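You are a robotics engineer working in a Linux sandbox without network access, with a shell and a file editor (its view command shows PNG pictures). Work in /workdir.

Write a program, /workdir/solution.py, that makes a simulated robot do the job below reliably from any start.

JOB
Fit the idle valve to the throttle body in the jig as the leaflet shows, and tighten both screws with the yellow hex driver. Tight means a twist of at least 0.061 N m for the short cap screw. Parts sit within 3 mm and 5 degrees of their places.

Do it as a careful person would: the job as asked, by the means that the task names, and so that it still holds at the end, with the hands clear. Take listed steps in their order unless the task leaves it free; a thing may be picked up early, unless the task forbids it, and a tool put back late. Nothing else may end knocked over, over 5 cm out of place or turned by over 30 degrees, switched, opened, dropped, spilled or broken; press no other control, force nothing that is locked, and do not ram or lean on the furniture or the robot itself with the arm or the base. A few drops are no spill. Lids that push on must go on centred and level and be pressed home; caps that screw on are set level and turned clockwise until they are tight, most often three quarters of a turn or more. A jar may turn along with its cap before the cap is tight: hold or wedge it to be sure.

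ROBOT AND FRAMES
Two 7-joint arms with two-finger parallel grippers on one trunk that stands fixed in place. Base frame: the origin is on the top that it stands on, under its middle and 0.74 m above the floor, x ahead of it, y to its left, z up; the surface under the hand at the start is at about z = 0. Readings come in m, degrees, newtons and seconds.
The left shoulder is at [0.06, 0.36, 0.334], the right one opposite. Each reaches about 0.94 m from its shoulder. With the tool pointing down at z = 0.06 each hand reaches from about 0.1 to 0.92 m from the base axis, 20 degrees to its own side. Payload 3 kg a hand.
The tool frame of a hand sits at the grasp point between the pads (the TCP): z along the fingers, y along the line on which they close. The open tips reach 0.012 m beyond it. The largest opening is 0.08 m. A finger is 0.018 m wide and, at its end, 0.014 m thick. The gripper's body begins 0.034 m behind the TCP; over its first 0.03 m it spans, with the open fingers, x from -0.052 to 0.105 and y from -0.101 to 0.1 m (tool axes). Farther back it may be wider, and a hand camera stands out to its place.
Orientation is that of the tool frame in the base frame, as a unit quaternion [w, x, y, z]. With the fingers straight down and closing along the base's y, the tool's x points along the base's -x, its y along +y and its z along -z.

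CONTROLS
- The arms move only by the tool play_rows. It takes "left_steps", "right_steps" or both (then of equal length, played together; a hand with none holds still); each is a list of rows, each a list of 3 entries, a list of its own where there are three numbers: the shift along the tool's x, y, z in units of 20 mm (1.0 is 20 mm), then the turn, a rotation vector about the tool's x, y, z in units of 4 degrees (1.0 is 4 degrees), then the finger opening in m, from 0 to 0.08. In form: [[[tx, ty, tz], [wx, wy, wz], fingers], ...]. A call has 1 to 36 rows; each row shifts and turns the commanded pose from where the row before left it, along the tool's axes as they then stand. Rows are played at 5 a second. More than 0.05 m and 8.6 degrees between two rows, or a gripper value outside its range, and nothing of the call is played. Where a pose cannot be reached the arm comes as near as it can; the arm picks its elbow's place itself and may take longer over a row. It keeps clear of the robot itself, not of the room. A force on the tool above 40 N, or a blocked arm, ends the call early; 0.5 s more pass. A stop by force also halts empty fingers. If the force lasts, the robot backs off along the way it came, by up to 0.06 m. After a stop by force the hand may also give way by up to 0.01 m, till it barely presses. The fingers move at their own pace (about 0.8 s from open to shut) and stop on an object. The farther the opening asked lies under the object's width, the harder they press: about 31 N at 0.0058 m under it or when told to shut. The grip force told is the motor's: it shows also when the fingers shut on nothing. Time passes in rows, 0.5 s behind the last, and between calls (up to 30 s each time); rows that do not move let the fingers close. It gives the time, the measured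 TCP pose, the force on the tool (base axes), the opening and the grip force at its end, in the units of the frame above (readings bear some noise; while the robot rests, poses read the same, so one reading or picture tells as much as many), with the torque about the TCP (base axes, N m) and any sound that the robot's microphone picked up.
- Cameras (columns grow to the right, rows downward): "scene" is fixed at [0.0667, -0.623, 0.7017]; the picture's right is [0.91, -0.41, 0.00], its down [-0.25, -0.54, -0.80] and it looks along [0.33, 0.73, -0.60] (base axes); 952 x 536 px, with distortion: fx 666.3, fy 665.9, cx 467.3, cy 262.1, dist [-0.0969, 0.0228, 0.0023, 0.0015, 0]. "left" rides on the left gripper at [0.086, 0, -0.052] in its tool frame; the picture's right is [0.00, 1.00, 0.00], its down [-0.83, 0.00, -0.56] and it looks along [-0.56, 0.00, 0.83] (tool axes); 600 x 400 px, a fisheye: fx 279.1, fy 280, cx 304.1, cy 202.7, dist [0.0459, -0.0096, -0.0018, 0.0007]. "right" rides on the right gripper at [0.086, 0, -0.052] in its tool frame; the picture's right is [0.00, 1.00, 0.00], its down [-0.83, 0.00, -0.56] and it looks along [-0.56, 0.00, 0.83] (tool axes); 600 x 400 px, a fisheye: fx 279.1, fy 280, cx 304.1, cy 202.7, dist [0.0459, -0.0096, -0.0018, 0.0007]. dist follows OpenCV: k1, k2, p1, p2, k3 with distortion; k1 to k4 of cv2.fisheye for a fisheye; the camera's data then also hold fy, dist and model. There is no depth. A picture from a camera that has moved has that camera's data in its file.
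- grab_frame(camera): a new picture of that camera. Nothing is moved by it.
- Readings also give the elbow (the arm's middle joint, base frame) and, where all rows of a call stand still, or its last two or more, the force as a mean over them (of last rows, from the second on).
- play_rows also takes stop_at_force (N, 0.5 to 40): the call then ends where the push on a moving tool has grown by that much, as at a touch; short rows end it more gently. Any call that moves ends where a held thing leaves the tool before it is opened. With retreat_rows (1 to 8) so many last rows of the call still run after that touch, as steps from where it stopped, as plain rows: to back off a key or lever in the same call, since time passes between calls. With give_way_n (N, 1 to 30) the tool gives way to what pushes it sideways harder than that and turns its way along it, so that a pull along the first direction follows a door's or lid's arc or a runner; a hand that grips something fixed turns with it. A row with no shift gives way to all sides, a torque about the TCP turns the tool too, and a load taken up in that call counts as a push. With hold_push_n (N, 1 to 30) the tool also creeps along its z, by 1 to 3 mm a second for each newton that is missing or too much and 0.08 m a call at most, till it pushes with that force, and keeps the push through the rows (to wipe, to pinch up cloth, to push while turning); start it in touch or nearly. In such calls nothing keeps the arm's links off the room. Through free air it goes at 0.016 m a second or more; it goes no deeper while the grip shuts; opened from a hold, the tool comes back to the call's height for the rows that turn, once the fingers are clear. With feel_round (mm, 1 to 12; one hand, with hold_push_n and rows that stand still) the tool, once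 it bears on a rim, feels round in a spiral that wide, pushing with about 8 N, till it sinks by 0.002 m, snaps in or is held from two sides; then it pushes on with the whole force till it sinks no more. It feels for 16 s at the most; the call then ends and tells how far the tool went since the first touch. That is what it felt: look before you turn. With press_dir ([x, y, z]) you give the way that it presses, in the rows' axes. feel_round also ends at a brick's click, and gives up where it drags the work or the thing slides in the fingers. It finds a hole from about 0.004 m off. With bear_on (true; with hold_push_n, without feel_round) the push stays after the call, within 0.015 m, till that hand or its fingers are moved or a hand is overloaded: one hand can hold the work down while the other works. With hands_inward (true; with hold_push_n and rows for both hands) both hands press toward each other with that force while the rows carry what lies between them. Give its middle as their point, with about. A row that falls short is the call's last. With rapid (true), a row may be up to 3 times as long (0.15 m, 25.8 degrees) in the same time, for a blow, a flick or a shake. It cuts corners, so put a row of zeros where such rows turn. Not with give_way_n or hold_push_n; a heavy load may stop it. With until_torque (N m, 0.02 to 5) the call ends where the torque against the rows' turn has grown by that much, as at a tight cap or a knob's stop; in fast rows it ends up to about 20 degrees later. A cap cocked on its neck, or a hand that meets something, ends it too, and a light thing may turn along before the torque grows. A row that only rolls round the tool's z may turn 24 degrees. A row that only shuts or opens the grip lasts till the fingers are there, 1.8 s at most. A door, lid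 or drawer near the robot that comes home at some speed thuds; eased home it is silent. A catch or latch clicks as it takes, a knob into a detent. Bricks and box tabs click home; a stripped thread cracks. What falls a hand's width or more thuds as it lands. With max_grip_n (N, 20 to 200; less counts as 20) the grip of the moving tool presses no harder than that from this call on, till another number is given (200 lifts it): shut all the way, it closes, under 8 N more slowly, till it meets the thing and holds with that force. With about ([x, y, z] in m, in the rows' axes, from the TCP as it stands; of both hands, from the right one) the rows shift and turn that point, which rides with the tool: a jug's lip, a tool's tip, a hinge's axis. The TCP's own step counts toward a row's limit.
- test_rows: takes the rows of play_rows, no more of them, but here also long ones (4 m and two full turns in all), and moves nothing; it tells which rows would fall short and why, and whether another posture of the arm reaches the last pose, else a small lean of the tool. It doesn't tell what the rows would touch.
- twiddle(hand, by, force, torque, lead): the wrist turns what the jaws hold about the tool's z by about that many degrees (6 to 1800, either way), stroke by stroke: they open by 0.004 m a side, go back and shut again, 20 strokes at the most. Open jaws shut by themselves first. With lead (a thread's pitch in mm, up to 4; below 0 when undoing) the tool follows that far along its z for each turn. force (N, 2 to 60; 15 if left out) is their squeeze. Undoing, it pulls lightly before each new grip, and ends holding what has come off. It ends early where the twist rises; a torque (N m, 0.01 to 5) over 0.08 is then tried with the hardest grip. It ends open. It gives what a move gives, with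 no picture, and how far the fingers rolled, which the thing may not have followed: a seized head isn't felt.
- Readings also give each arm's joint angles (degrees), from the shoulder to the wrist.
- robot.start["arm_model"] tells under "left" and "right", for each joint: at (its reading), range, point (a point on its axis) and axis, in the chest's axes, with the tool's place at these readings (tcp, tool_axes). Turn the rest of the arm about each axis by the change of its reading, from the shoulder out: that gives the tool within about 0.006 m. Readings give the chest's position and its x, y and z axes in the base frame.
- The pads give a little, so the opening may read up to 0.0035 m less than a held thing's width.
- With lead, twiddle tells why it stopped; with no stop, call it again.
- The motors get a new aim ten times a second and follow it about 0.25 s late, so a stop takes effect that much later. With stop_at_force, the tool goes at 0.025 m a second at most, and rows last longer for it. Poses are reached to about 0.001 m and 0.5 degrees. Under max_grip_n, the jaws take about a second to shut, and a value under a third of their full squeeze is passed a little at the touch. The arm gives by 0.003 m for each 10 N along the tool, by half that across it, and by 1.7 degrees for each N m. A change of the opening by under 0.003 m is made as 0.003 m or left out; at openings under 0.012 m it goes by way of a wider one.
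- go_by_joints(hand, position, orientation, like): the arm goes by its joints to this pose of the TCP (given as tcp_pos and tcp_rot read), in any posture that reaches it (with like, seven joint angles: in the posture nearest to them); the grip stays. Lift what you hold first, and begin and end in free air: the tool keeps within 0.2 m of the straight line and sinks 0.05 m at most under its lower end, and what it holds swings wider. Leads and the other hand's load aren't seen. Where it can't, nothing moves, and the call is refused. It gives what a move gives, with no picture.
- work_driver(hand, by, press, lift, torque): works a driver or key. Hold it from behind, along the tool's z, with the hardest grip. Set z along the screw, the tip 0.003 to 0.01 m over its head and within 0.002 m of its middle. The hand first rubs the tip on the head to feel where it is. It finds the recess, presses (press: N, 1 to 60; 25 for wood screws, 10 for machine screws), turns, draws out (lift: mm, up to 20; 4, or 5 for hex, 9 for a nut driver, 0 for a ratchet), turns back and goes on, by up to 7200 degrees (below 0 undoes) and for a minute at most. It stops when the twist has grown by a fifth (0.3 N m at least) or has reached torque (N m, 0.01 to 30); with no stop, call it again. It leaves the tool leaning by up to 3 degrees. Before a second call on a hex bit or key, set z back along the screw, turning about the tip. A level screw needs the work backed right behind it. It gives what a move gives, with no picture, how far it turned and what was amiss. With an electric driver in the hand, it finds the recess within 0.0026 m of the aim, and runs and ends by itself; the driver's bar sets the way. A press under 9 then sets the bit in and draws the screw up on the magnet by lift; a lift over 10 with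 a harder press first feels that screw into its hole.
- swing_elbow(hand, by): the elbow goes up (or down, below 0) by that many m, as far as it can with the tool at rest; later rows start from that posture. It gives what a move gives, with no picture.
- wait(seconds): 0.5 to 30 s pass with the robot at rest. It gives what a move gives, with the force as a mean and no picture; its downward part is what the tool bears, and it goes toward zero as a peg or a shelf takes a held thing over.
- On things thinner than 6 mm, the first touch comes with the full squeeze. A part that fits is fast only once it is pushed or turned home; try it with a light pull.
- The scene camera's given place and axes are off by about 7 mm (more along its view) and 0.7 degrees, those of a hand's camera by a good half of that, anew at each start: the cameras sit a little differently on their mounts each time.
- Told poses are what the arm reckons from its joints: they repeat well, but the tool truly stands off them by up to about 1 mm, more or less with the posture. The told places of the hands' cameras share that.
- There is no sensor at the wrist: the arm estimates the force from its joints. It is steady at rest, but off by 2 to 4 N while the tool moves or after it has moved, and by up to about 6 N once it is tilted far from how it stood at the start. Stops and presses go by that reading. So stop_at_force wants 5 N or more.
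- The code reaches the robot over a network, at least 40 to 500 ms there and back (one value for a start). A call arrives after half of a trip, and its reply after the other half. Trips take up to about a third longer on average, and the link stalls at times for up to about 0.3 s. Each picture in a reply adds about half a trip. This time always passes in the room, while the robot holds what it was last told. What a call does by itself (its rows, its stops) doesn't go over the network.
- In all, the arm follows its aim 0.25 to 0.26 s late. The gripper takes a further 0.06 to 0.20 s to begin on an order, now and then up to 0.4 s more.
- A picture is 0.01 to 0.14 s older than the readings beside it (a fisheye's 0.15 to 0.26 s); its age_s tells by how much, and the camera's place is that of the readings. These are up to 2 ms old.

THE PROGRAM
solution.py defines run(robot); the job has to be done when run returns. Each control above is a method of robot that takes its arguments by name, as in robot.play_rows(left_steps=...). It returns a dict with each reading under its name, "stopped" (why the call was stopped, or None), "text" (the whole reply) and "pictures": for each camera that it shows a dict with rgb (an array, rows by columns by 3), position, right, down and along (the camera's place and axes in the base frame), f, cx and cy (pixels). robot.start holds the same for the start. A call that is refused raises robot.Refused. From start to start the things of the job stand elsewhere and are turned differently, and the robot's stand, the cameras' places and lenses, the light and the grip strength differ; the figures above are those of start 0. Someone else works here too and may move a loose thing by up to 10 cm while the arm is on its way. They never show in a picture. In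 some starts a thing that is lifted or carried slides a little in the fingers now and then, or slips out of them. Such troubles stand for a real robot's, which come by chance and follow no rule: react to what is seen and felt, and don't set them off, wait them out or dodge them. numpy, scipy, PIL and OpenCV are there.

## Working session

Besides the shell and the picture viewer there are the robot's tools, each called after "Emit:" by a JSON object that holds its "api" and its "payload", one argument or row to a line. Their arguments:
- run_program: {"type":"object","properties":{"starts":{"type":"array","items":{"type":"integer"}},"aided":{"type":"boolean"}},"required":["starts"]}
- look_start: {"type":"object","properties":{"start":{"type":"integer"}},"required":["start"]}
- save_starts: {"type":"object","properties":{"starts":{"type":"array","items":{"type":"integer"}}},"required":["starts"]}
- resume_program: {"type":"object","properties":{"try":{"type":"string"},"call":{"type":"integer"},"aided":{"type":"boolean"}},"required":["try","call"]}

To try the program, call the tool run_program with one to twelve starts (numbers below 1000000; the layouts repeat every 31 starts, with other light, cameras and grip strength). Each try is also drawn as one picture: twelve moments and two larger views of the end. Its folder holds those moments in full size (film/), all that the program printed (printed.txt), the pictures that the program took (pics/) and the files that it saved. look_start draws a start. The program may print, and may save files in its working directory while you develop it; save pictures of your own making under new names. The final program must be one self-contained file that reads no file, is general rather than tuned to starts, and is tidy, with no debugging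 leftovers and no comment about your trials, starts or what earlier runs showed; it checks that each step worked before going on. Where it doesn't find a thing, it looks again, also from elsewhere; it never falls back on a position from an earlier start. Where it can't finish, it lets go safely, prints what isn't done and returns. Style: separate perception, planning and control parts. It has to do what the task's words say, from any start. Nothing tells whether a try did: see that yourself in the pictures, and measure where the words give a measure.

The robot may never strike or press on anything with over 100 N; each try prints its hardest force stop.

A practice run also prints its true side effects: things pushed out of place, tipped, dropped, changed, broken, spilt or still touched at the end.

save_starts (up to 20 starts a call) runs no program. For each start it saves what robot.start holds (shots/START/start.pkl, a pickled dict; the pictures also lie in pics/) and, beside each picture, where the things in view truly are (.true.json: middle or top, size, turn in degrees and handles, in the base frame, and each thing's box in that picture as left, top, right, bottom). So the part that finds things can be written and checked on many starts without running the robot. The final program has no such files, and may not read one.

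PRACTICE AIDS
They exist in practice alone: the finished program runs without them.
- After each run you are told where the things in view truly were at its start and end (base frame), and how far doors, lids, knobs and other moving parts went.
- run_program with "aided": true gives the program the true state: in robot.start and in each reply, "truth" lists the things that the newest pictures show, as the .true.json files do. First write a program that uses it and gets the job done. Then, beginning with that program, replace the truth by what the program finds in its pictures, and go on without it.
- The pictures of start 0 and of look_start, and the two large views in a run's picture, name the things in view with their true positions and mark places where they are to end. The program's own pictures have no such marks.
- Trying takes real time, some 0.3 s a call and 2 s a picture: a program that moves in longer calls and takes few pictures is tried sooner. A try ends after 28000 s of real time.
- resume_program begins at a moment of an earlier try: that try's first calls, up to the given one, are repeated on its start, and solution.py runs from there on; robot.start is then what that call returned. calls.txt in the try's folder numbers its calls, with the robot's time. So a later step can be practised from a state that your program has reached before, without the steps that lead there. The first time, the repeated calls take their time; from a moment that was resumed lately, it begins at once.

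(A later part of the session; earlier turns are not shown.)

```bash
cd /workdir; wc -l src/*; cat src/a_geometry.py
```

```text
  272 src/a_geometry.py
   89 src/b_models.py
  289 src/c_perception.py
  279 src/d_planning.py
  136 src/e_control.py
 1065 total
"""Fit the idle valve to the throttle body in the jig and tighten both screws.

The order is the leaflet's: slide, stepper motor, retaining plate, two screws, hex driver.

Parts of the program: geometry, models, perception, planning, control, and the job itself.
Lengths are in metres (shapes are drawn in millimetres); poses are 4 x 4 matrices.
"""
import copy
import functools
import itertools
from dataclasses import dataclass

import cv2
import numpy as np
from scipy.optimize import least_squares
from scipy.spatial.transform import Rotation

# ======================================================================================
# Geometry
# ======================================================================================

MM = 0.001
X, Y, Z = np.eye(3)


def unit(vector):
    return vector / np.linalg.norm(vector, axis=-1, keepdims=True)


def heading(degrees):
    """The level unit vector that lies so many degrees to the left of x."""
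    return np.array([np.cos(np.radians(degrees)), np.sin(np.radians(degrees)), 0.0])


def frame(axes=np.eye(3), at=(0, 0, 0)):
    pose = np.eye(4)
    pose[:3, :3], pose[:3, 3] = axes, at
    return pose


def shift(vector):
    return frame(at=vector)


def turn(axis, degrees):
    return twist(np.r_[0, 0, 0, np.radians(degrees) * axis])


def twist(change):
    """The pose made of a shift and a rotation vector, six numbers in all."""
    return frame(cv2.Rodrigues(np.asarray(change[3:], float))[0], change[:3])


def difference(start, end):
    """The six numbers for which start @ twist(numbers) is end."""
    step = inverse(start) @ end
    return np.r_[step[:3, 3], Rotation.from_matrix(step[:3, :3]).as_rotvec()]


def inverse(pose):
    return frame(pose[:3, :3].T, -pose[:3, :3].T @ pose[:3, 3])


def apply(pose, points):
    """Points carried by a pose, or by each of a stack of poses."""
    if pose.ndim == 2:
        return points @ pose[:3, :3].T + pose[:3, 3]
    return points @ pose[:, :3, :3].transpose(0, 2, 1) + pose[:, None, :3, 3]


def aligned(axis, at, side=X):
    """A pose with its z along axis and its x as near to side as can be."""
    axis = unit(axis)
    if abs(axis @ unit(side)) > 0.99:
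        side = np.roll(axis, 1) * [1, -1, 1]
    across = unit(np.cross(axis, side))
    return frame(np.column_stack([np.cross(across, axis), across, axis]), at)


def apart(one, other):
    """The distance between the origins of two poses."""
    return np.linalg.norm(one[:3, 3] - other[:3, 3])


def angle(one, other):
    """The angle between two directions, in degrees."""
    return np.degrees(np.arccos(np.clip(unit(one) @ unit(other), -1, 1)))


class Solid:
    """A convex prism: an anticlockwise polygon drawn out along z, and then placed."""

    def __init__(self, polygon, low, high, colour=None, pose=np.eye(4)):
        self.polygon, self.low, self.high = np.asarray(polygon, float), low, high
        self.colour, self.pose = colour, pose
        self.sides = np.roll(self.polygon, -1, 0) - self.polygon
        self.outward = unit(np.column_stack([self.sides[:, 1], -self.sides[:, 0], 0 * self.sides[:, 0]]))
        self.corners = apply(pose, np.vstack([self._level(self.polygon, low), self._level(self.polygon, high)]))
        self.normals = np.vstack([self.outward, -Z, Z]) @ pose[:3, :3].T
        self.offsets = (self.corners @ self.normals.T).max(0)
        self.bounds = self.corners.min(0), self.corners.max(0)

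    @staticmethod
    def _level(points, height):
        return np.column_stack([points, np.full(len(points), height)])

    def _rim(self, spacing):
        """Evenly spread points round the polygon, and the side that each lies on."""
        lengths = np.linalg.norm(self.sides, axis=1)
        ends = np.cumsum(lengths)
        count = max(8, int(ends[-1] / spacing))
        runs = (np.arange(count) + 0.5) * ends[-1] / count
        side = np.searchsorted(ends, runs)
        return self.polygon[side] + self.sides[side] * (1 - (ends[side] - runs) / lengths[side])[:, None], side

    def _heights(self, spacing):
        count = int(round((self.high - self.low) / spacing))
        return self.low + (np.arange(count) + 0.5) * (self.high - self.low) / max(count, 1)

    def edges(self, spacing):
        """Points on the edges, each with its tangent and the normals of the two faces that meet there."""
        rim, side = self._rim(spacing)
        along, same = self._level(unit(self.sides), 0)[side], np.ones((len(rim), 1))
        rows = [(self._level(rim, self.high), along, self.outward[side], same * Z)]
        if self.high - self.low > 0.1 * MM:
            rows.append((self._level(rim, self.low), along, self.outward[side], same * -Z))
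        rows += [(self._level(self.polygon, height), np.tile(Z, (len(self.polygon), 1)), self.outward,
                  np.roll(self.outward, 1, 0)) for height in self._heights(spacing)]
        points, *directions = map(np.vstack, zip(*rows))
        return np.stack([apply(self.pose, points)] + [d @ self.pose[:3, :3].T for d in directions], 1)

    def skin(self, spacing):
        """Points on the faces, each with its normal."""
        rim, side = self._rim(spacing)
        middle = self.polygon.mean(0)
        rings = max(1, int(round(np.linalg.norm(rim - middle, axis=1).min() / spacing)))
        cap = np.vstack([(middle + (rim - middle) * ring / (rings + 0.5))[::int(round(rings / ring))]
                         for ring in range(1, rings + 1)])
        rows = [(self._level(cap, height), np.tile(way, (len(cap), 1)))
                for height, way in ((self.low, -Z), (self.high, Z))]
        rows += [(self._level(rim, height), self.outward[side]) for height in self._heights(spacing)]
        points, normals = map(np.vstack, zip(*rows))
        return np.stack([apply(self.pose, points), normals @ self.pose[:3, :3].T], 1)

    def shell(self, spacing):
        """Points all over the solid, corners and edges included."""
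        smooth = len(self.polygon) > 8
        edges = self.edges(spacing)
        edges = edges[(edges[:, 2] * edges[:, 3]).sum(1) < 0.8]
        return np.vstack([self.skin(spacing)[:, 0], edges[:, 0], self.corners[:0 if smooth else None]])

    def distance(self, points):
        """How far points lie outside (below 0: inside); never more than the true distance."""
        return (points @ self.normals.T - self.offsets).max(-1)

    def hides(self, points, eye):
        """Whether the solid stands between the eye and each point."""
        height = points @ self.normals.T - self.offsets + 0.01 * MM
        slope = (eye - points) @ self.normals.T
        crossing = -height / np.where(np.abs(slope) < 1e-12, 1e-12, slope)
        enters = np.where(slope < 0, crossing, 0).max(1).clip(0)
        leaves = np.where(slope >= 0, crossing, 1).min(1).clip(None, 1)
        return (leaves - enters) * np.linalg.norm(eye - points, axis=1) > 0.01 * MM


def circle(radius, x=0, y=0, corners=32):
    angles = np.arange(corners) * 2 * np.pi / corners
    return np.column_stack([x + radius * np.cos(angles), y + radius * np.sin(angles)]) * MM


def box(xs, ys, zs, colour=None):
    (x0, x1), (y0, y1) = sorted(xs), sorted(ys)
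    return Solid(np.array([[x0, y0], [x1, y0], [x1, y1], [x0, y1]]) * MM, zs[0] * MM, zs[1] * MM, colour)


def rod(radius, span, colour=None, at=(0, 0, 0), axis=Z, corners=32):
    """A cylinder that runs over span along an axis through at."""
    return Solid(circle(radius, corners=corners), span[0] * MM, span[1] * MM, colour, aligned(axis, np.array(at) * MM))


def hole(radius, at, colour="hole", axis=Z):
    """The mouth of a hole, drawn as a thin disc on its face."""
    return rod(radius, (-0.02, 0.04), colour, at, axis)


class Thing:
    """Solids that move together. Edge and skin points are spaced by grain."""

    def __init__(self, name, solids, grain=4 * MM):
        self.name, self.solids, self.grain, self.pose = name, solids, grain, np.eye(4)
        corners = np.vstack([solid.corners for solid in solids])
        self.bounds = corners.min(0), corners.max(0)
        self._samples = {}

    def at(self, pose):
        placed = copy.copy(self)
        placed.pose = pose
        return placed

    @property
    def corners(self):
        return apply(self.pose, np.vstack([solid.corners for solid in self.solids]))

    @property
    def middle(self):
        return apply(self.pose, np.mean(self.bounds, axis=0))

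    def _sampled(self, kind, spacing):
        """The samples of one kind from all solids, and the colour of the solid that each is from."""
        if (kind, spacing) not in self._samples:
            parts = [getattr(solid, kind)(spacing) for solid in self.solids]
            colours = np.repeat([solid.colour or "" for solid in self.solids], [len(part) for part in parts])
            self._samples[kind, spacing] = np.concatenate(parts), colours
        return self._samples[kind, spacing]

    def shell(self, spacing):
        return apply(self.pose, self._sampled("shell", spacing)[0])

    def outline(self, eye):
        """Points and tangents, in its own frame, of the edges of its coloured solids that the eye sees."""
        eye = apply(inverse(self.pose), eye)
        edges, colours = self._sampled("edges", self.grain)
        points, tangents, one, other = edges.transpose(1, 0, 2)
        front = [((eye - points) * normal).sum(1) > 0 for normal in (one, other)]
        crease = front[0] & front[1] & ((one * other).sum(1) < 0.8)
        keep = np.flatnonzero(((front[0] != front[1]) | crease) & (colours != ""))
        keep = keep[~self._hides(points[keep], eye)]
        return points[keep], tangents[keep]

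    def patches(self, eye):
        """Points, in its own frame, on the coloured faces that the eye sees well, and their colours."""
        eye = apply(inverse(self.pose), eye)
        skin, colours = self._sampled("skin", self.grain)
        keep = np.flatnonzero(((unit(eye - skin[:, 0]) * skin[:, 1]).sum(1) > 0.45) & (colours != ""))
        keep = keep[~self._hides(skin[keep, 0], eye)]
        return skin[keep, 0], colours[keep]

    def _hides(self, points, eye):
        hidden = np.zeros(len(points), bool)
        slope = np.where(np.abs(eye - points) < 1e-12, 1e-12, eye - points)

        def crossing(bounds, among):
            ends = [(bound - points[among]) / slope[among] for bound in bounds]
            return among[np.minimum(*ends).max(1).clip(0) < np.maximum(*ends).min(1).clip(None, 1)]

        near = crossing(self.bounds, np.arange(len(points)))
        for solid in self.solids if len(near) else ():
            among = crossing(solid.bounds, near[~hidden[near]])
            hidden[among] = solid.hides(points[among], eye)
        return hidden

    def hides(self, points, eye):
        back = inverse(self.pose)
        return self._hides(apply(back, points), apply(back, eye))

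    def distance(self, points, reach):
        """How far points lie from it; distances beyond reach are given as reach."""
        points = apply(inverse(self.pose), points)
        distances = np.full(len(points), float(reach))

        def within(bounds, among):
            for k in (2, 1, 0):
                among = among[(points[among, k] > bounds[0][k] - reach) & (points[among, k] < bounds[1][k] + reach)]
            return among

        near = within(self.bounds, np.arange(len(points)))
        for solid in self.solids if len(near) else ():
            among = within(solid.bounds, near)
            distances[among] = np.minimum(distances[among], solid.distance(points[among]))
        return distances
```

```bash
cd /workdir; cat src/b_models.py
```

```text
# ======================================================================================
# Models: the parts, the fixtures and the hand. Solids with a colour are looked for in
# pictures; those without one are only kept clear of.
# ======================================================================================

def lozenge():
    points = np.vstack([circle(18.5, corners=64), circle(9, 24), circle(9, -24)]).astype(np.float32)
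    return cv2.convexHull(points)[:, 0]


# Each part has its origin at its lower end and its z upward, as it stands when fitted.
SLIDE = Thing("slide", [rod(8, (0, 23.8), "brass"), hole(3, (0, 0, 23.8))], 1.5 * MM)
MOTOR = Thing("motor", [rod(1.6, (0, 8.5), "any"), rod(7.6, (8.5, 14.4), "black"), rod(15.4, (14.4, 18.3), "any"),
                        rod(11.4, (18.3, 41.8), "brass"), rod(9.4, (41.8, 60), "black")], 2 * MM)
PLATE = Thing("plate", [Solid(lozenge(), 0, 4 * MM, "black"), hole(11.8, (0, 0, 4), "any"),
                        hole(2.7, (24, 0, 4), "any"), hole(2.7, (-24, 0, 4), "any")], 2 * MM)
SCREW = Thing("screw", [rod(2.45, (0, 15.8), "steel"), rod(4.1, (15.8, 20.8), "any")], 1.2 * MM)
DRIVER = Thing("driver", [rod(2.1, (0, 66), "black"), rod(8, (66, 78), "any"), rod(12, (78, 85), None, corners=6),
                          rod(15.5, (85, 147), "brass", corners=6), rod(11, (147, 151.9), None, corners=6),
                          hole(8.5, (0, 0, 152), "black")], 3 * MM)

# How a loose part may rest (degrees by which its axis leans), and the colour that gives it away.
RESTS = {"slide": (0, 90, 180), "motor": (0, 99, 180), "plate": (0,), "screw": (84, 180), "driver": (90,)}
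TELLTALE = {"slide": "brass", "motor": "brass", "plate": "black", "screw": "steel", "driver": "brass"}

# The fixtures are bolted down in one pattern. Its origin lies on the table, under the valve's bore.
BOSS_TOP, POST_TOP, POST_Y = 101.5, 105.4, 24.1
JIG = Thing("jig", [
    box((-50.3, 63.7), (-85, 85), (0, 12), "base"),
    *[rod(6.4, (12, 13), "metal", (x, y, 0)) for x in (-41, 56) for y in (-76.2, 76.2)],
    *[rod(5, (13, 18), None, (x, y, 0), corners=8) for x in (-41, 56) for y in (-76.2, 76.2)],
    box((34, 49), (-35, 35), (12, 72), "any"),
    box((27, 34), (-31, 31), (16, 74)),
    rod(24, (-25, 27), None, (0, 0, 46), X, 16), rod(20, (-41, -25), None, (0, 0, 46), X, 16),
    rod(9, (-31, 39), None, (-10, 0, 46), Y, 12), rod(18.5, (39, 47), None, (-10, 0, 46), Y, 16),
    rod(5, (47, 51), None, (-10, 0, 46), Y, 8),
    box((-26, 6), (-44, -30), (34, 58)), box((-40, -26), (-43, -31), (39, 52)),
    rod(16.1, (62, BOSS_TOP), "metal"), hole(8.2, (0, 0, BOSS_TOP)),
    *[rod(6.6, (50, POST_TOP), "metal", (0, y, 0)) for y in (-POST_Y, POST_Y)],
    *[hole(2.45, (0, y, POST_TOP)) for y in (-POST_Y, POST_Y)],
], 2.5 * MM)
HOLDERS = Thing("holders", [
    box((7, 53), (148, 292), (0, 3), "metal"), box((7, 53), (164.5, 275.5), (3, 21), "metal"),
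    hole(8.3, (30, 185, 21)), hole(8.3, (30, 255, 21)),
    box((-94, -46), (152, 248), (0, 3), "metal"),
    box((-90, -50), (181, 186), (3, 14), "metal"), box((-90, -50), (214, 219), (3, 14), "metal"),
    box((-90, -50), (-252, -148), (0, 3), "metal"), box((-90, -50), (-236.5, -163.5), (3, 20), "metal"),
    hole(2.8, (-70, -222, 20)), hole(2.8, (-70, -178, 20)),
    box((20, 60), (-291, -229), (0, 3), "metal"), box((20, 60), (-275, -245), (3, 50), "metal"),
    hole(2.8, (40, -260, 50)),
    *[rod(4.2, (3, 6.5), None, (x, y, 0), corners=8) for x, ys in (
        (30, (156, 284)), (-70, (160, 240, -156, -244)), (40, (-237, -283))) for y in ys],
])

# The leaflet leans back along its x from its lower edge, whose middle is its origin.
LEAFLET = Thing("leaflet", [Solid(np.array(profile) * MM, -half * MM, half * MM, colour, turn(X, 90))
                            for profile, half, colour in (([(0, 0), (3, 0), (152, 265), (149, 265)], 210, "any"),
                                                          ([(1, 0), (193, 0), (153, 264), (150, 264)], 209, None))], 8 * MM)
TABLE = Thing("table", [box((-1500, 1500), (-1500, 1500), (-300, 0))])
MAST = Thing("mast", [rod(50, (0, 1000), corners=12), box((-90, 85), (-50, 50), (0, 30))])
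LOW_AIR = Thing("low air", [box((100, 1000), (-900, 900), (0, 275))])

SIDES = ("left", "right")
CAMERA = aligned(np.array([-0.5627, 0, 0.8266]), (0.086, 0, -0.052), Y)
WIDE_OPEN = 0.08
PAD_END = 0.012
PALM = Thing("palm", [
    box((-22, 22), (-101, 101), (-60, -34)), box((-32, 32), (-101, 101), (-100, -55)),
    box((-52, -22), (-17, 17), (-85, -42)), box((67, 105), (-15, 15), (-81, -48)),
    box((30, 80), (-10, 10), (-105, -65)), rod(45, (-160, -100), corners=12),
    rod(30, (-147, -103), at=(42, 42, 0), corners=12),
])


@functools.lru_cache(maxsize=None)
def fingers(opening):
    half = opening / 2 / MM
    return Thing("fingers", [solid for way in (-1, 1) for solid in (
        box((-9, 9), (way * half, way * (half + 14)), (-7, PAD_END / MM)),
        box((-10.5, 10.5), (way * (half + 4), way * (half + 19)), (-15, -7)),
        box((-10.5, 10.5), (way * (half + 4), way * (half + 26)), (-34, -15)))])


def limb(start, end, radius):
    """A stretch of an arm, with some room to spare at both ends."""
    length = np.linalg.norm(end - start)
    return Solid(circle(radius / MM, corners=12), -0.7 * radius, length + 0.7 * radius, None, aligned(end - start, start))
```

```bash
cd /workdir; cat src/c_perception.py
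```

```text
# ======================================================================================
# Perception
# ======================================================================================

def ramp(values, none, full):
    return np.clip((values - none) / (full - none), 0, 1)


def sample(image, pixels):
    flat = pixels.reshape(-1, pixels.shape[-2], 2).astype(np.float32)
    values = cv2.remap(image, flat, None, cv2.INTER_LINEAR, borderMode=cv2.BORDER_REPLICATE)
    return values.reshape(pixels.shape[:-1] + image.shape[2:])


class View:
    """A hand camera's picture, with its fisheye lens, its pose and what of the robot stands in its way."""

    def __init__(self, picture, side, mount=np.eye(4), screens=()):
        axes = Rotation.from_matrix(np.column_stack([picture[name] for name in ("right", "down", "along")]))
        self.side, self.screens = side, list(screens)
        self.pose = frame(axes.as_matrix(), picture["position"]) @ mount
        self.focal, self.centre = np.array([picture["f"], picture["fy"]]), np.array([picture["cx"], picture["cy"]])
        self.bend = np.r_[picture["dist"][::-1], 1]
        self.image = cv2.GaussianBlur(np.asarray(picture["rgb"], np.float32), (0, 0), 0.6)

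    @property
    def eye(self):
        return self.pose[:3, 3]

    def scale(self, point):
        """The size of a pixel at that point."""
        return np.linalg.norm(point - self.eye) / self.focal[0]

    def project(self, points):
        local = (points - self.eye) @ self.pose[:3, :3]
        aside = np.hypot(local[..., :1], local[..., 1:2]) + 1e-12
        slant = np.arctan2(aside, local[..., 2:])
        stretch = slant * np.polyval(self.bend, np.minimum(slant, 1.4) ** 2) / aside
        return self.centre + self.focal * local[..., :2] * stretch

    def ground(self, pixels, height=0.0):
        """Where the rays through these pixels come down to a height."""
        flat = (pixels - self.centre) / self.focal
        slant = bent = np.linalg.norm(flat, axis=-1, keepdims=True) + 1e-12
        for _ in range(6):
            slant = bent / np.polyval(self.bend, slant ** 2)
        rays = np.concatenate([np.sin(slant) * flat / bent, np.cos(slant)], -1) @ self.pose[:3, :3].T
        return self.eye + rays * (height - self.eye[2]) / np.minimum(rays[..., 2:], -0.02)

    def frames(self, pixels):
        """Whether pixels lie in the useful part of the picture; the palm fills its lowest rows."""
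        rows = pixels[..., 1]
        return (rows > 4) & (rows < 0.88 * len(self.image)) & (np.linalg.norm(pixels - self.centre, axis=-1) < 280)

    def sees(self, points, screens):
        seen = self.frames(self.project(points))
        for screen in self.screens + list(screens):
            seen[seen] = ~screen.hides(points[seen], self.eye)
        return seen

    def outline(self, thing, screens):
        """The points of a thing's outline that are in sight, in its frame, with their pixels and normals."""
        points, tangents = thing.outline(self.eye)
        seen = self.sees(apply(thing.pose, points), screens)
        points, tangents = points[seen], tangents[seen]
        pixels = self.project(apply(thing.pose, points))
        along = self.project(apply(thing.pose, points + 0.1 * MM * tangents)) - pixels
        return points, pixels, unit(along[:, ::-1] * [-1, 1] + 1e-12)

    def edges(self, thing, screens, span):
        """For the points of its outline: the picture's best edge within span pixels, and how clear it is."""
        points, pixels, normals = self.outline(thing, screens)
        if not len(points):
            return points, normals, np.zeros(0), np.zeros(0)
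        steps = np.arange(-span - 1, span + 1.01, 0.5)
        profiles = sample(self.image, pixels[:, None] + steps[:, None] * normals[:, None])
        slopes = np.linalg.norm(profiles[:, 3:] - profiles[:, :-3], axis=2)
        steps = (steps[3:] + steps[:-3]) / 2
        peaks = (slopes[:, 1:-1] >= slopes[:, :-2]) & (slopes[:, 1:-1] > slopes[:, 2:])
        clarity = peaks * slopes[:, 1:-1] / (slopes[:, 1:-1] + 25)
        best = (clarity * np.exp(-0.5 * (steps[1:-1] / span) ** 2)).argmax(1)
        rows = np.arange(len(best))
        before, peak, after = (slopes[rows, best + k] for k in range(3))
        offsets = steps[best + 1] + np.clip(0.25 * (after - before) / (2 * peak - before - after + 1e-6), -0.25, 0.25)
        return points, normals, (pixels * normals).sum(1) + offsets, clarity[rows, best] ** 2

    def blueness(self):
        red, _, blue = cv2.split(cv2.GaussianBlur(self.image, (0, 0), 0.6))
        return (blue - red) / (blue + red + 20)

    def tones(self):
        """For each colour of the models, how well each pixel has it. Brightness counts against the table's."""
        red, green, blue = cv2.split(self.image)
        light = self.image.mean(2)
        table = np.median(light[self.blueness > 0.15]) if (self.blueness > 0.15).any() else light.mean()
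        window = 1 + 2 * int(np.clip(12 * MM / self.scale(self.ground(self.centre)), 7, 24))
        around = cv2.medianBlur((2 * light).clip(0, 255).astype(np.uint8), window) / np.float32(2)
        brass = ramp((red + green - 2 * blue) / (red + green + 2 * blue + 40), 0.05, 0.16)
        black = ramp(light / table, 0.7, 0.45) * ramp(self.blueness, 0.28, 0.18) * (1 - brass)
        return {"brass": brass, "black": black, "steel": ramp(light / (around + 1), 0.92, 0.7) * (1 - brass)}

    def ridges(self):
        """Each pixel's edge direction, as a doubled angle, with a length from 0 (no edge) to 1."""
        across, down = (cv2.Sobel(self.image, -1, *way, scale=1 / 8) for way in ((1, 0), (0, 1)))
        terms = [(across ** 2 - down ** 2).sum(2), (2 * across * down).sum(2), (across ** 2 + down ** 2).sum(2)]
        cosine, sine, power = (cv2.GaussianBlur(term, (0, 0), 0.7) for term in terms)
        return np.dstack([cosine, sine]) / (power + 3 * np.median(power) + 3)[..., None]


class Slack:
    """Leave for things or views to move, all by one twist in their own frames, by about so many mm and degrees."""

    def __init__(self, movers, millimetres, degrees):
        self.movers = movers
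        self.spread = np.r_[np.ones(3) * millimetres * MM, np.ones(3) * np.radians(degrees)] + 1e-7
        self.total = np.zeros(6)


def adjust(views, things, screens, slacks, spans):
    """Move what has slack till the things' outlines lie on the edges in the pictures."""
    spreads = np.concatenate([slack.spread for slack in slacks])
    for span in spans:
        matches = [(view, thing, *view.edges(thing, [other for other in things + screens if other is not thing], span))
                   for view in views for thing in things]
        for _ in range(3):
            stiffness, pull = np.eye(len(spreads)), -np.concatenate([slack.total for slack in slacks]) / spreads
            for view, thing, points, normals, edges, weights in matches:
                points = apply(thing.pose, points)
                across = (view.project(points + np.vstack([0 * X, X, Y, Z])[:, None] * 1e-5) * normals).sum(2)
                misses, gradients = edges - across[0], (across[1:] - across[0]).T / 1e-5
                jacobian = np.zeros((len(points), len(slacks), 6))
                for (k, slack), (mover, sign) in itertools.product(enumerate(slacks), ((thing, 1), (view, -1))):
                    if mover in slack.movers:
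                        axes, levers = sign * mover.pose[:3, :3], points - mover.pose[:3, 3]
                        jacobian[:, k] = np.hstack([gradients @ axes, np.cross(levers, gradients) @ axes])
                jacobian = jacobian.reshape(len(points), len(spreads)) * spreads
                weighted = jacobian.T * 3 * weights / (1 + (misses / (0.3 * span)) ** 2)
                stiffness += weighted @ jacobian
                pull += weighted @ misses
            for slack, step in zip(slacks, (np.linalg.solve(stiffness, pull) * spreads).reshape(-1, 6)):
                slack.total += step
                for mover in slack.movers:
                    mover.pose = mover.pose @ twist(step)


def wobbles(views, millimetres=0.4):
    """Each view's pose is a little off, by the posture of its arm."""
    return [Slack([view], millimetres, 0.08) for view in views]


def match_footprint(views, things, yaws):
    """The pose at which the footprint of things best fits what covers the blue table, and how well."""
    cell = 4 * MM
    xs, ys = np.arange(-0.1, 1.0, cell), np.arange(-0.9, 0.8, cell)
    spots = np.stack(np.meshgrid(xs, ys, [3 * MM], indexing="ij"), -1)[:, :, 0]
    covered = np.full(spots.shape[:2], np.nan, np.float32)
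    for view in views:
        seen = view.sees(spots.reshape(-1, 3), []).reshape(covered.shape)
        cover = 2 * ramp(sample(view.blueness, view.project(spots)), 0.2, 0.08) - 1
        covered = np.fmin(covered, np.where(seen, cover, np.nan))
    covered = np.nan_to_num(covered).astype(np.float32)
    half = int(max(np.linalg.norm(thing.corners[:, :2], axis=1).max() for thing in things) / cell) + 5
    steps = np.arange(-half, half + 1) * cell
    stencil = np.stack(np.meshgrid(steps, steps, [1.5 * MM], indexing="ij"), -1).reshape(-1, 3)
    best = (-1, None)
    for yaw in yaws:
        distances = np.min([thing.at(turn(Z, yaw)).distance(stencil, 0.02) for thing in things], 0)
        inside, rim = (distances < 0) & (distances > -0.03), (distances > 0) & (distances < 0.02)
        weights = (inside / inside.sum() - rim / rim.sum()).reshape(len(steps), -1).astype(np.float32) / 2
        scores = cv2.filter2D(covered, -1, weights, borderType=cv2.BORDER_CONSTANT)
        scores[(spots[..., 0] < 0.15) | (spots[..., 0] > 0.7) | (np.abs(spots[..., 1]) > 0.5)] = -1
        if scores.max() > best[0]:
            best = (scores.max(), shift(spots.reshape(-1, 3)[scores.argmax()] * [1, 1, 0]) @ turn(Z, yaw))
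    return best


def calibrate(views, fixtures, screens, spans):
    """Fit the fixtures and the two cameras' mounts together. Gives the change of each mount."""
    mounts = {side: Slack([view for view in views if view.side == side], (5, 5, 8), 0.5) for side in SIDES}
    slacks = [Slack(fixtures, (10, 10, 0.3), (0, 0, 3)), *mounts.values()]
    adjust(views, fixtures, screens, slacks, spans)
    adjust(views, fixtures, screens, slacks + wobbles(views), (2.5, 2, 1.5))
    return {side: twist(slack.total) for side, slack in mounts.items()}


def likeness(thing, views, screens, shifts=np.zeros((1, 3))):
    """From 0 to 1, how much the pictures look like the thing, in its edges and colours, after each shift."""
    edges, tones, weights = [], [], []
    for view in views:
        points, pixels, normals = view.outline(thing, screens)
        patches, colours = thing.patches(view.eye)
        patches = apply(thing.pose, patches)
        telling = np.isin(colours, list(view.tones))
        seen = view.sees(patches, screens) & telling
        if len(points) < 12 or not seen.any():
            continue
        moves = (view.project(thing.middle + shifts) - view.project(thing.middle))[:, None]
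        doubled = np.column_stack([normals[:, 0] ** 2 - normals[:, 1] ** 2, 2 * normals.prod(1)])
        edges.append((sample(view.ridges, pixels + moves) * doubled).sum(2).mean(1))
        shares = {colour: sample(view.tones[colour], view.project(patches[seen & (colours == colour)]) + moves).mean(1)
                  for colour in set(colours[seen])}
        counts = [np.sqrt((seen & (colours == colour)).sum()) for colour in shares]
        tones.append(np.average(list(shares.values()), 0, counts))
        weights.append(len(points) * seen.sum() / telling.sum() / view.scale(thing.middle))
    if not weights:
        return np.zeros(len(shifts))
    return np.average(edges, 0, weights).clip(0) * np.average(tones, 0, weights)


def floor_under(points, fixtures):
    """The height of the table, or of the flat top of a fixture, under each point."""
    heights = np.zeros(len(points))
    for thing in fixtures:
        local = apply(inverse(thing.pose), points)
        for solid in thing.solids:
            if solid.colour in ("metal", "base") and len(solid.polygon) == 4:
                over = ((local > solid.bounds[0]) & (local < solid.bounds[1]))[:, :2].all(1)
                heights[over] = np.maximum(heights[over], thing.pose[2, 3] + solid.high)
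    return heights


def laid(model, spot, lean, yaw):
    """A part that rests on a spot, with its middle over it."""
    turned = model.at(turn(Z, yaw) @ turn(X, lean))
    return model.at(shift(spot - turned.middle * [1, 1, 0] - turned.corners[:, 2].min() * Z) @ turned.pose)


def suspects(model, views, fixtures, screens, middle, reach):
    """Spots within reach of middle where a part's telltale colour shows in the pictures, the best first."""
    size = model.bounds[1] - model.bounds[0]
    cell = max(MM, max(reach) / 300)
    xs, ys = (np.arange(centre - half, centre + half, cell) for centre, half in zip(middle, reach))
    spots = np.stack(np.meshgrid(xs, ys, [0], indexing="ij"), -1).reshape(-1, 3)
    spots[:, 2] = floor_under(spots, fixtures)
    raised = spots + size.min() * 0.6 * Z
    total, weight = np.zeros(len(spots)), np.zeros(len(spots))
    for view in views:
        sharpness = view.sees(raised, screens) / ((raised - view.eye) ** 2).sum(1)
        tone = sample(view.tones[TELLTALE[model.name]], view.project(raised).reshape(len(xs), len(ys), 2))
        total, weight = total + sharpness * tone.ravel(), weight + sharpness
    for thing in fixtures:
        total[thing.hides(spots, thing.middle + 20 * Z)] = 0
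    chart = cv2.GaussianBlur((total / (weight + 1e-6)).reshape(len(xs), len(ys)), (0, 0), 0.35 * size[1] / cell)
    window = np.ones((2 * int(0.4 * min(size.max(), 0.04) / cell) + 1,) * 2, np.uint8)
    peaks = np.flatnonzero((chart == cv2.dilate(chart, window)) & (chart > 0.1))
    peaks = peaks[np.argsort(-chart.flat[peaks])]
    return spots[peaks], chart.flat[peaks]


def settle(thing, views, screens):
    """Fit a resting part's pose to the pictures."""
    upward = np.abs(thing.pose[2, :3]) > 0.7
    slack = Slack([thing], np.where(upward, 0.6, 3), np.where(upward, 8, 1 if upward[2] else 4))
    views = [copy.copy(view) for view in views]
    adjust(views, [thing], screens, [slack, *wobbles(views, 0.25)], (4, 3, 2, 1.5))


def merit(thing, views, screens):
    """The likeness of a resting part. Seams and shadows lose by running on beyond its ends."""
    if abs(min(other.distance(thing.shell(3 * MM), 0.01).min() for other in [TABLE, *screens])) > 2.5 * MM:
        return 0.0
    along = thing.pose[:3, 2] * [1, 1, 0] * thing.bounds[1][2]
    scores = likeness(thing, views, screens, np.array([0 * along, along, -along]))
    return scores[0] - (scores[1:].max() if abs(thing.pose[2, 2]) < 0.5 else 0)


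def examine(model, spot, views, fixtures, screens):
    """The pose near a spot in which a resting part best explains the pictures, and its likeness."""
    size = model.bounds[1] - model.bounds[0]
    probe = spot + size.min() * Z + np.array([X, -X, Y, -Y]) * size.min() / 2
    views = sorted(views, key=lambda view: view.scale(spot) / (view.sees(probe, screens).mean() + 0.01))[:3]
    reach = 0.3 * size.max() + 2 * MM
    steps = np.arange(-reach, reach, max(1.5 * views[0].scale(spot), reach / 10))
    shifts = np.stack(np.meshgrid(steps, steps, [0]), -1).reshape(-1, 3)
    around = spot + np.array([heading(way) * far for way in range(0, 360, 30) for far in (0.2, 0.35, 0.5)]) * size[0]
    guesses = []
    for height, lean in itertools.product({spot[2], floor_under(around, fixtures).max()}, RESTS[model.name]):
        yaws = range(0, 180, 8) if model is PLATE else [0] if lean % 180 == 0 else range(0, 360, 12)
        for yaw in yaws:
            thing = laid(model, np.r_[spot[:2], height], lean, yaw)
            scores = likeness(thing, views, screens, shifts)
            guesses.append((scores.max(), thing.at(shift(shifts[scores.argmax()]) @ thing.pose)))
    guesses = [thing for _, thing in sorted(guesses, key=lambda guess: -guess[0])[:4]]
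    for thing in guesses:
        settle(thing, views, screens)
    return max(((merit(thing, views, screens), thing) for thing in guesses), key=lambda guess: guess[0])
```

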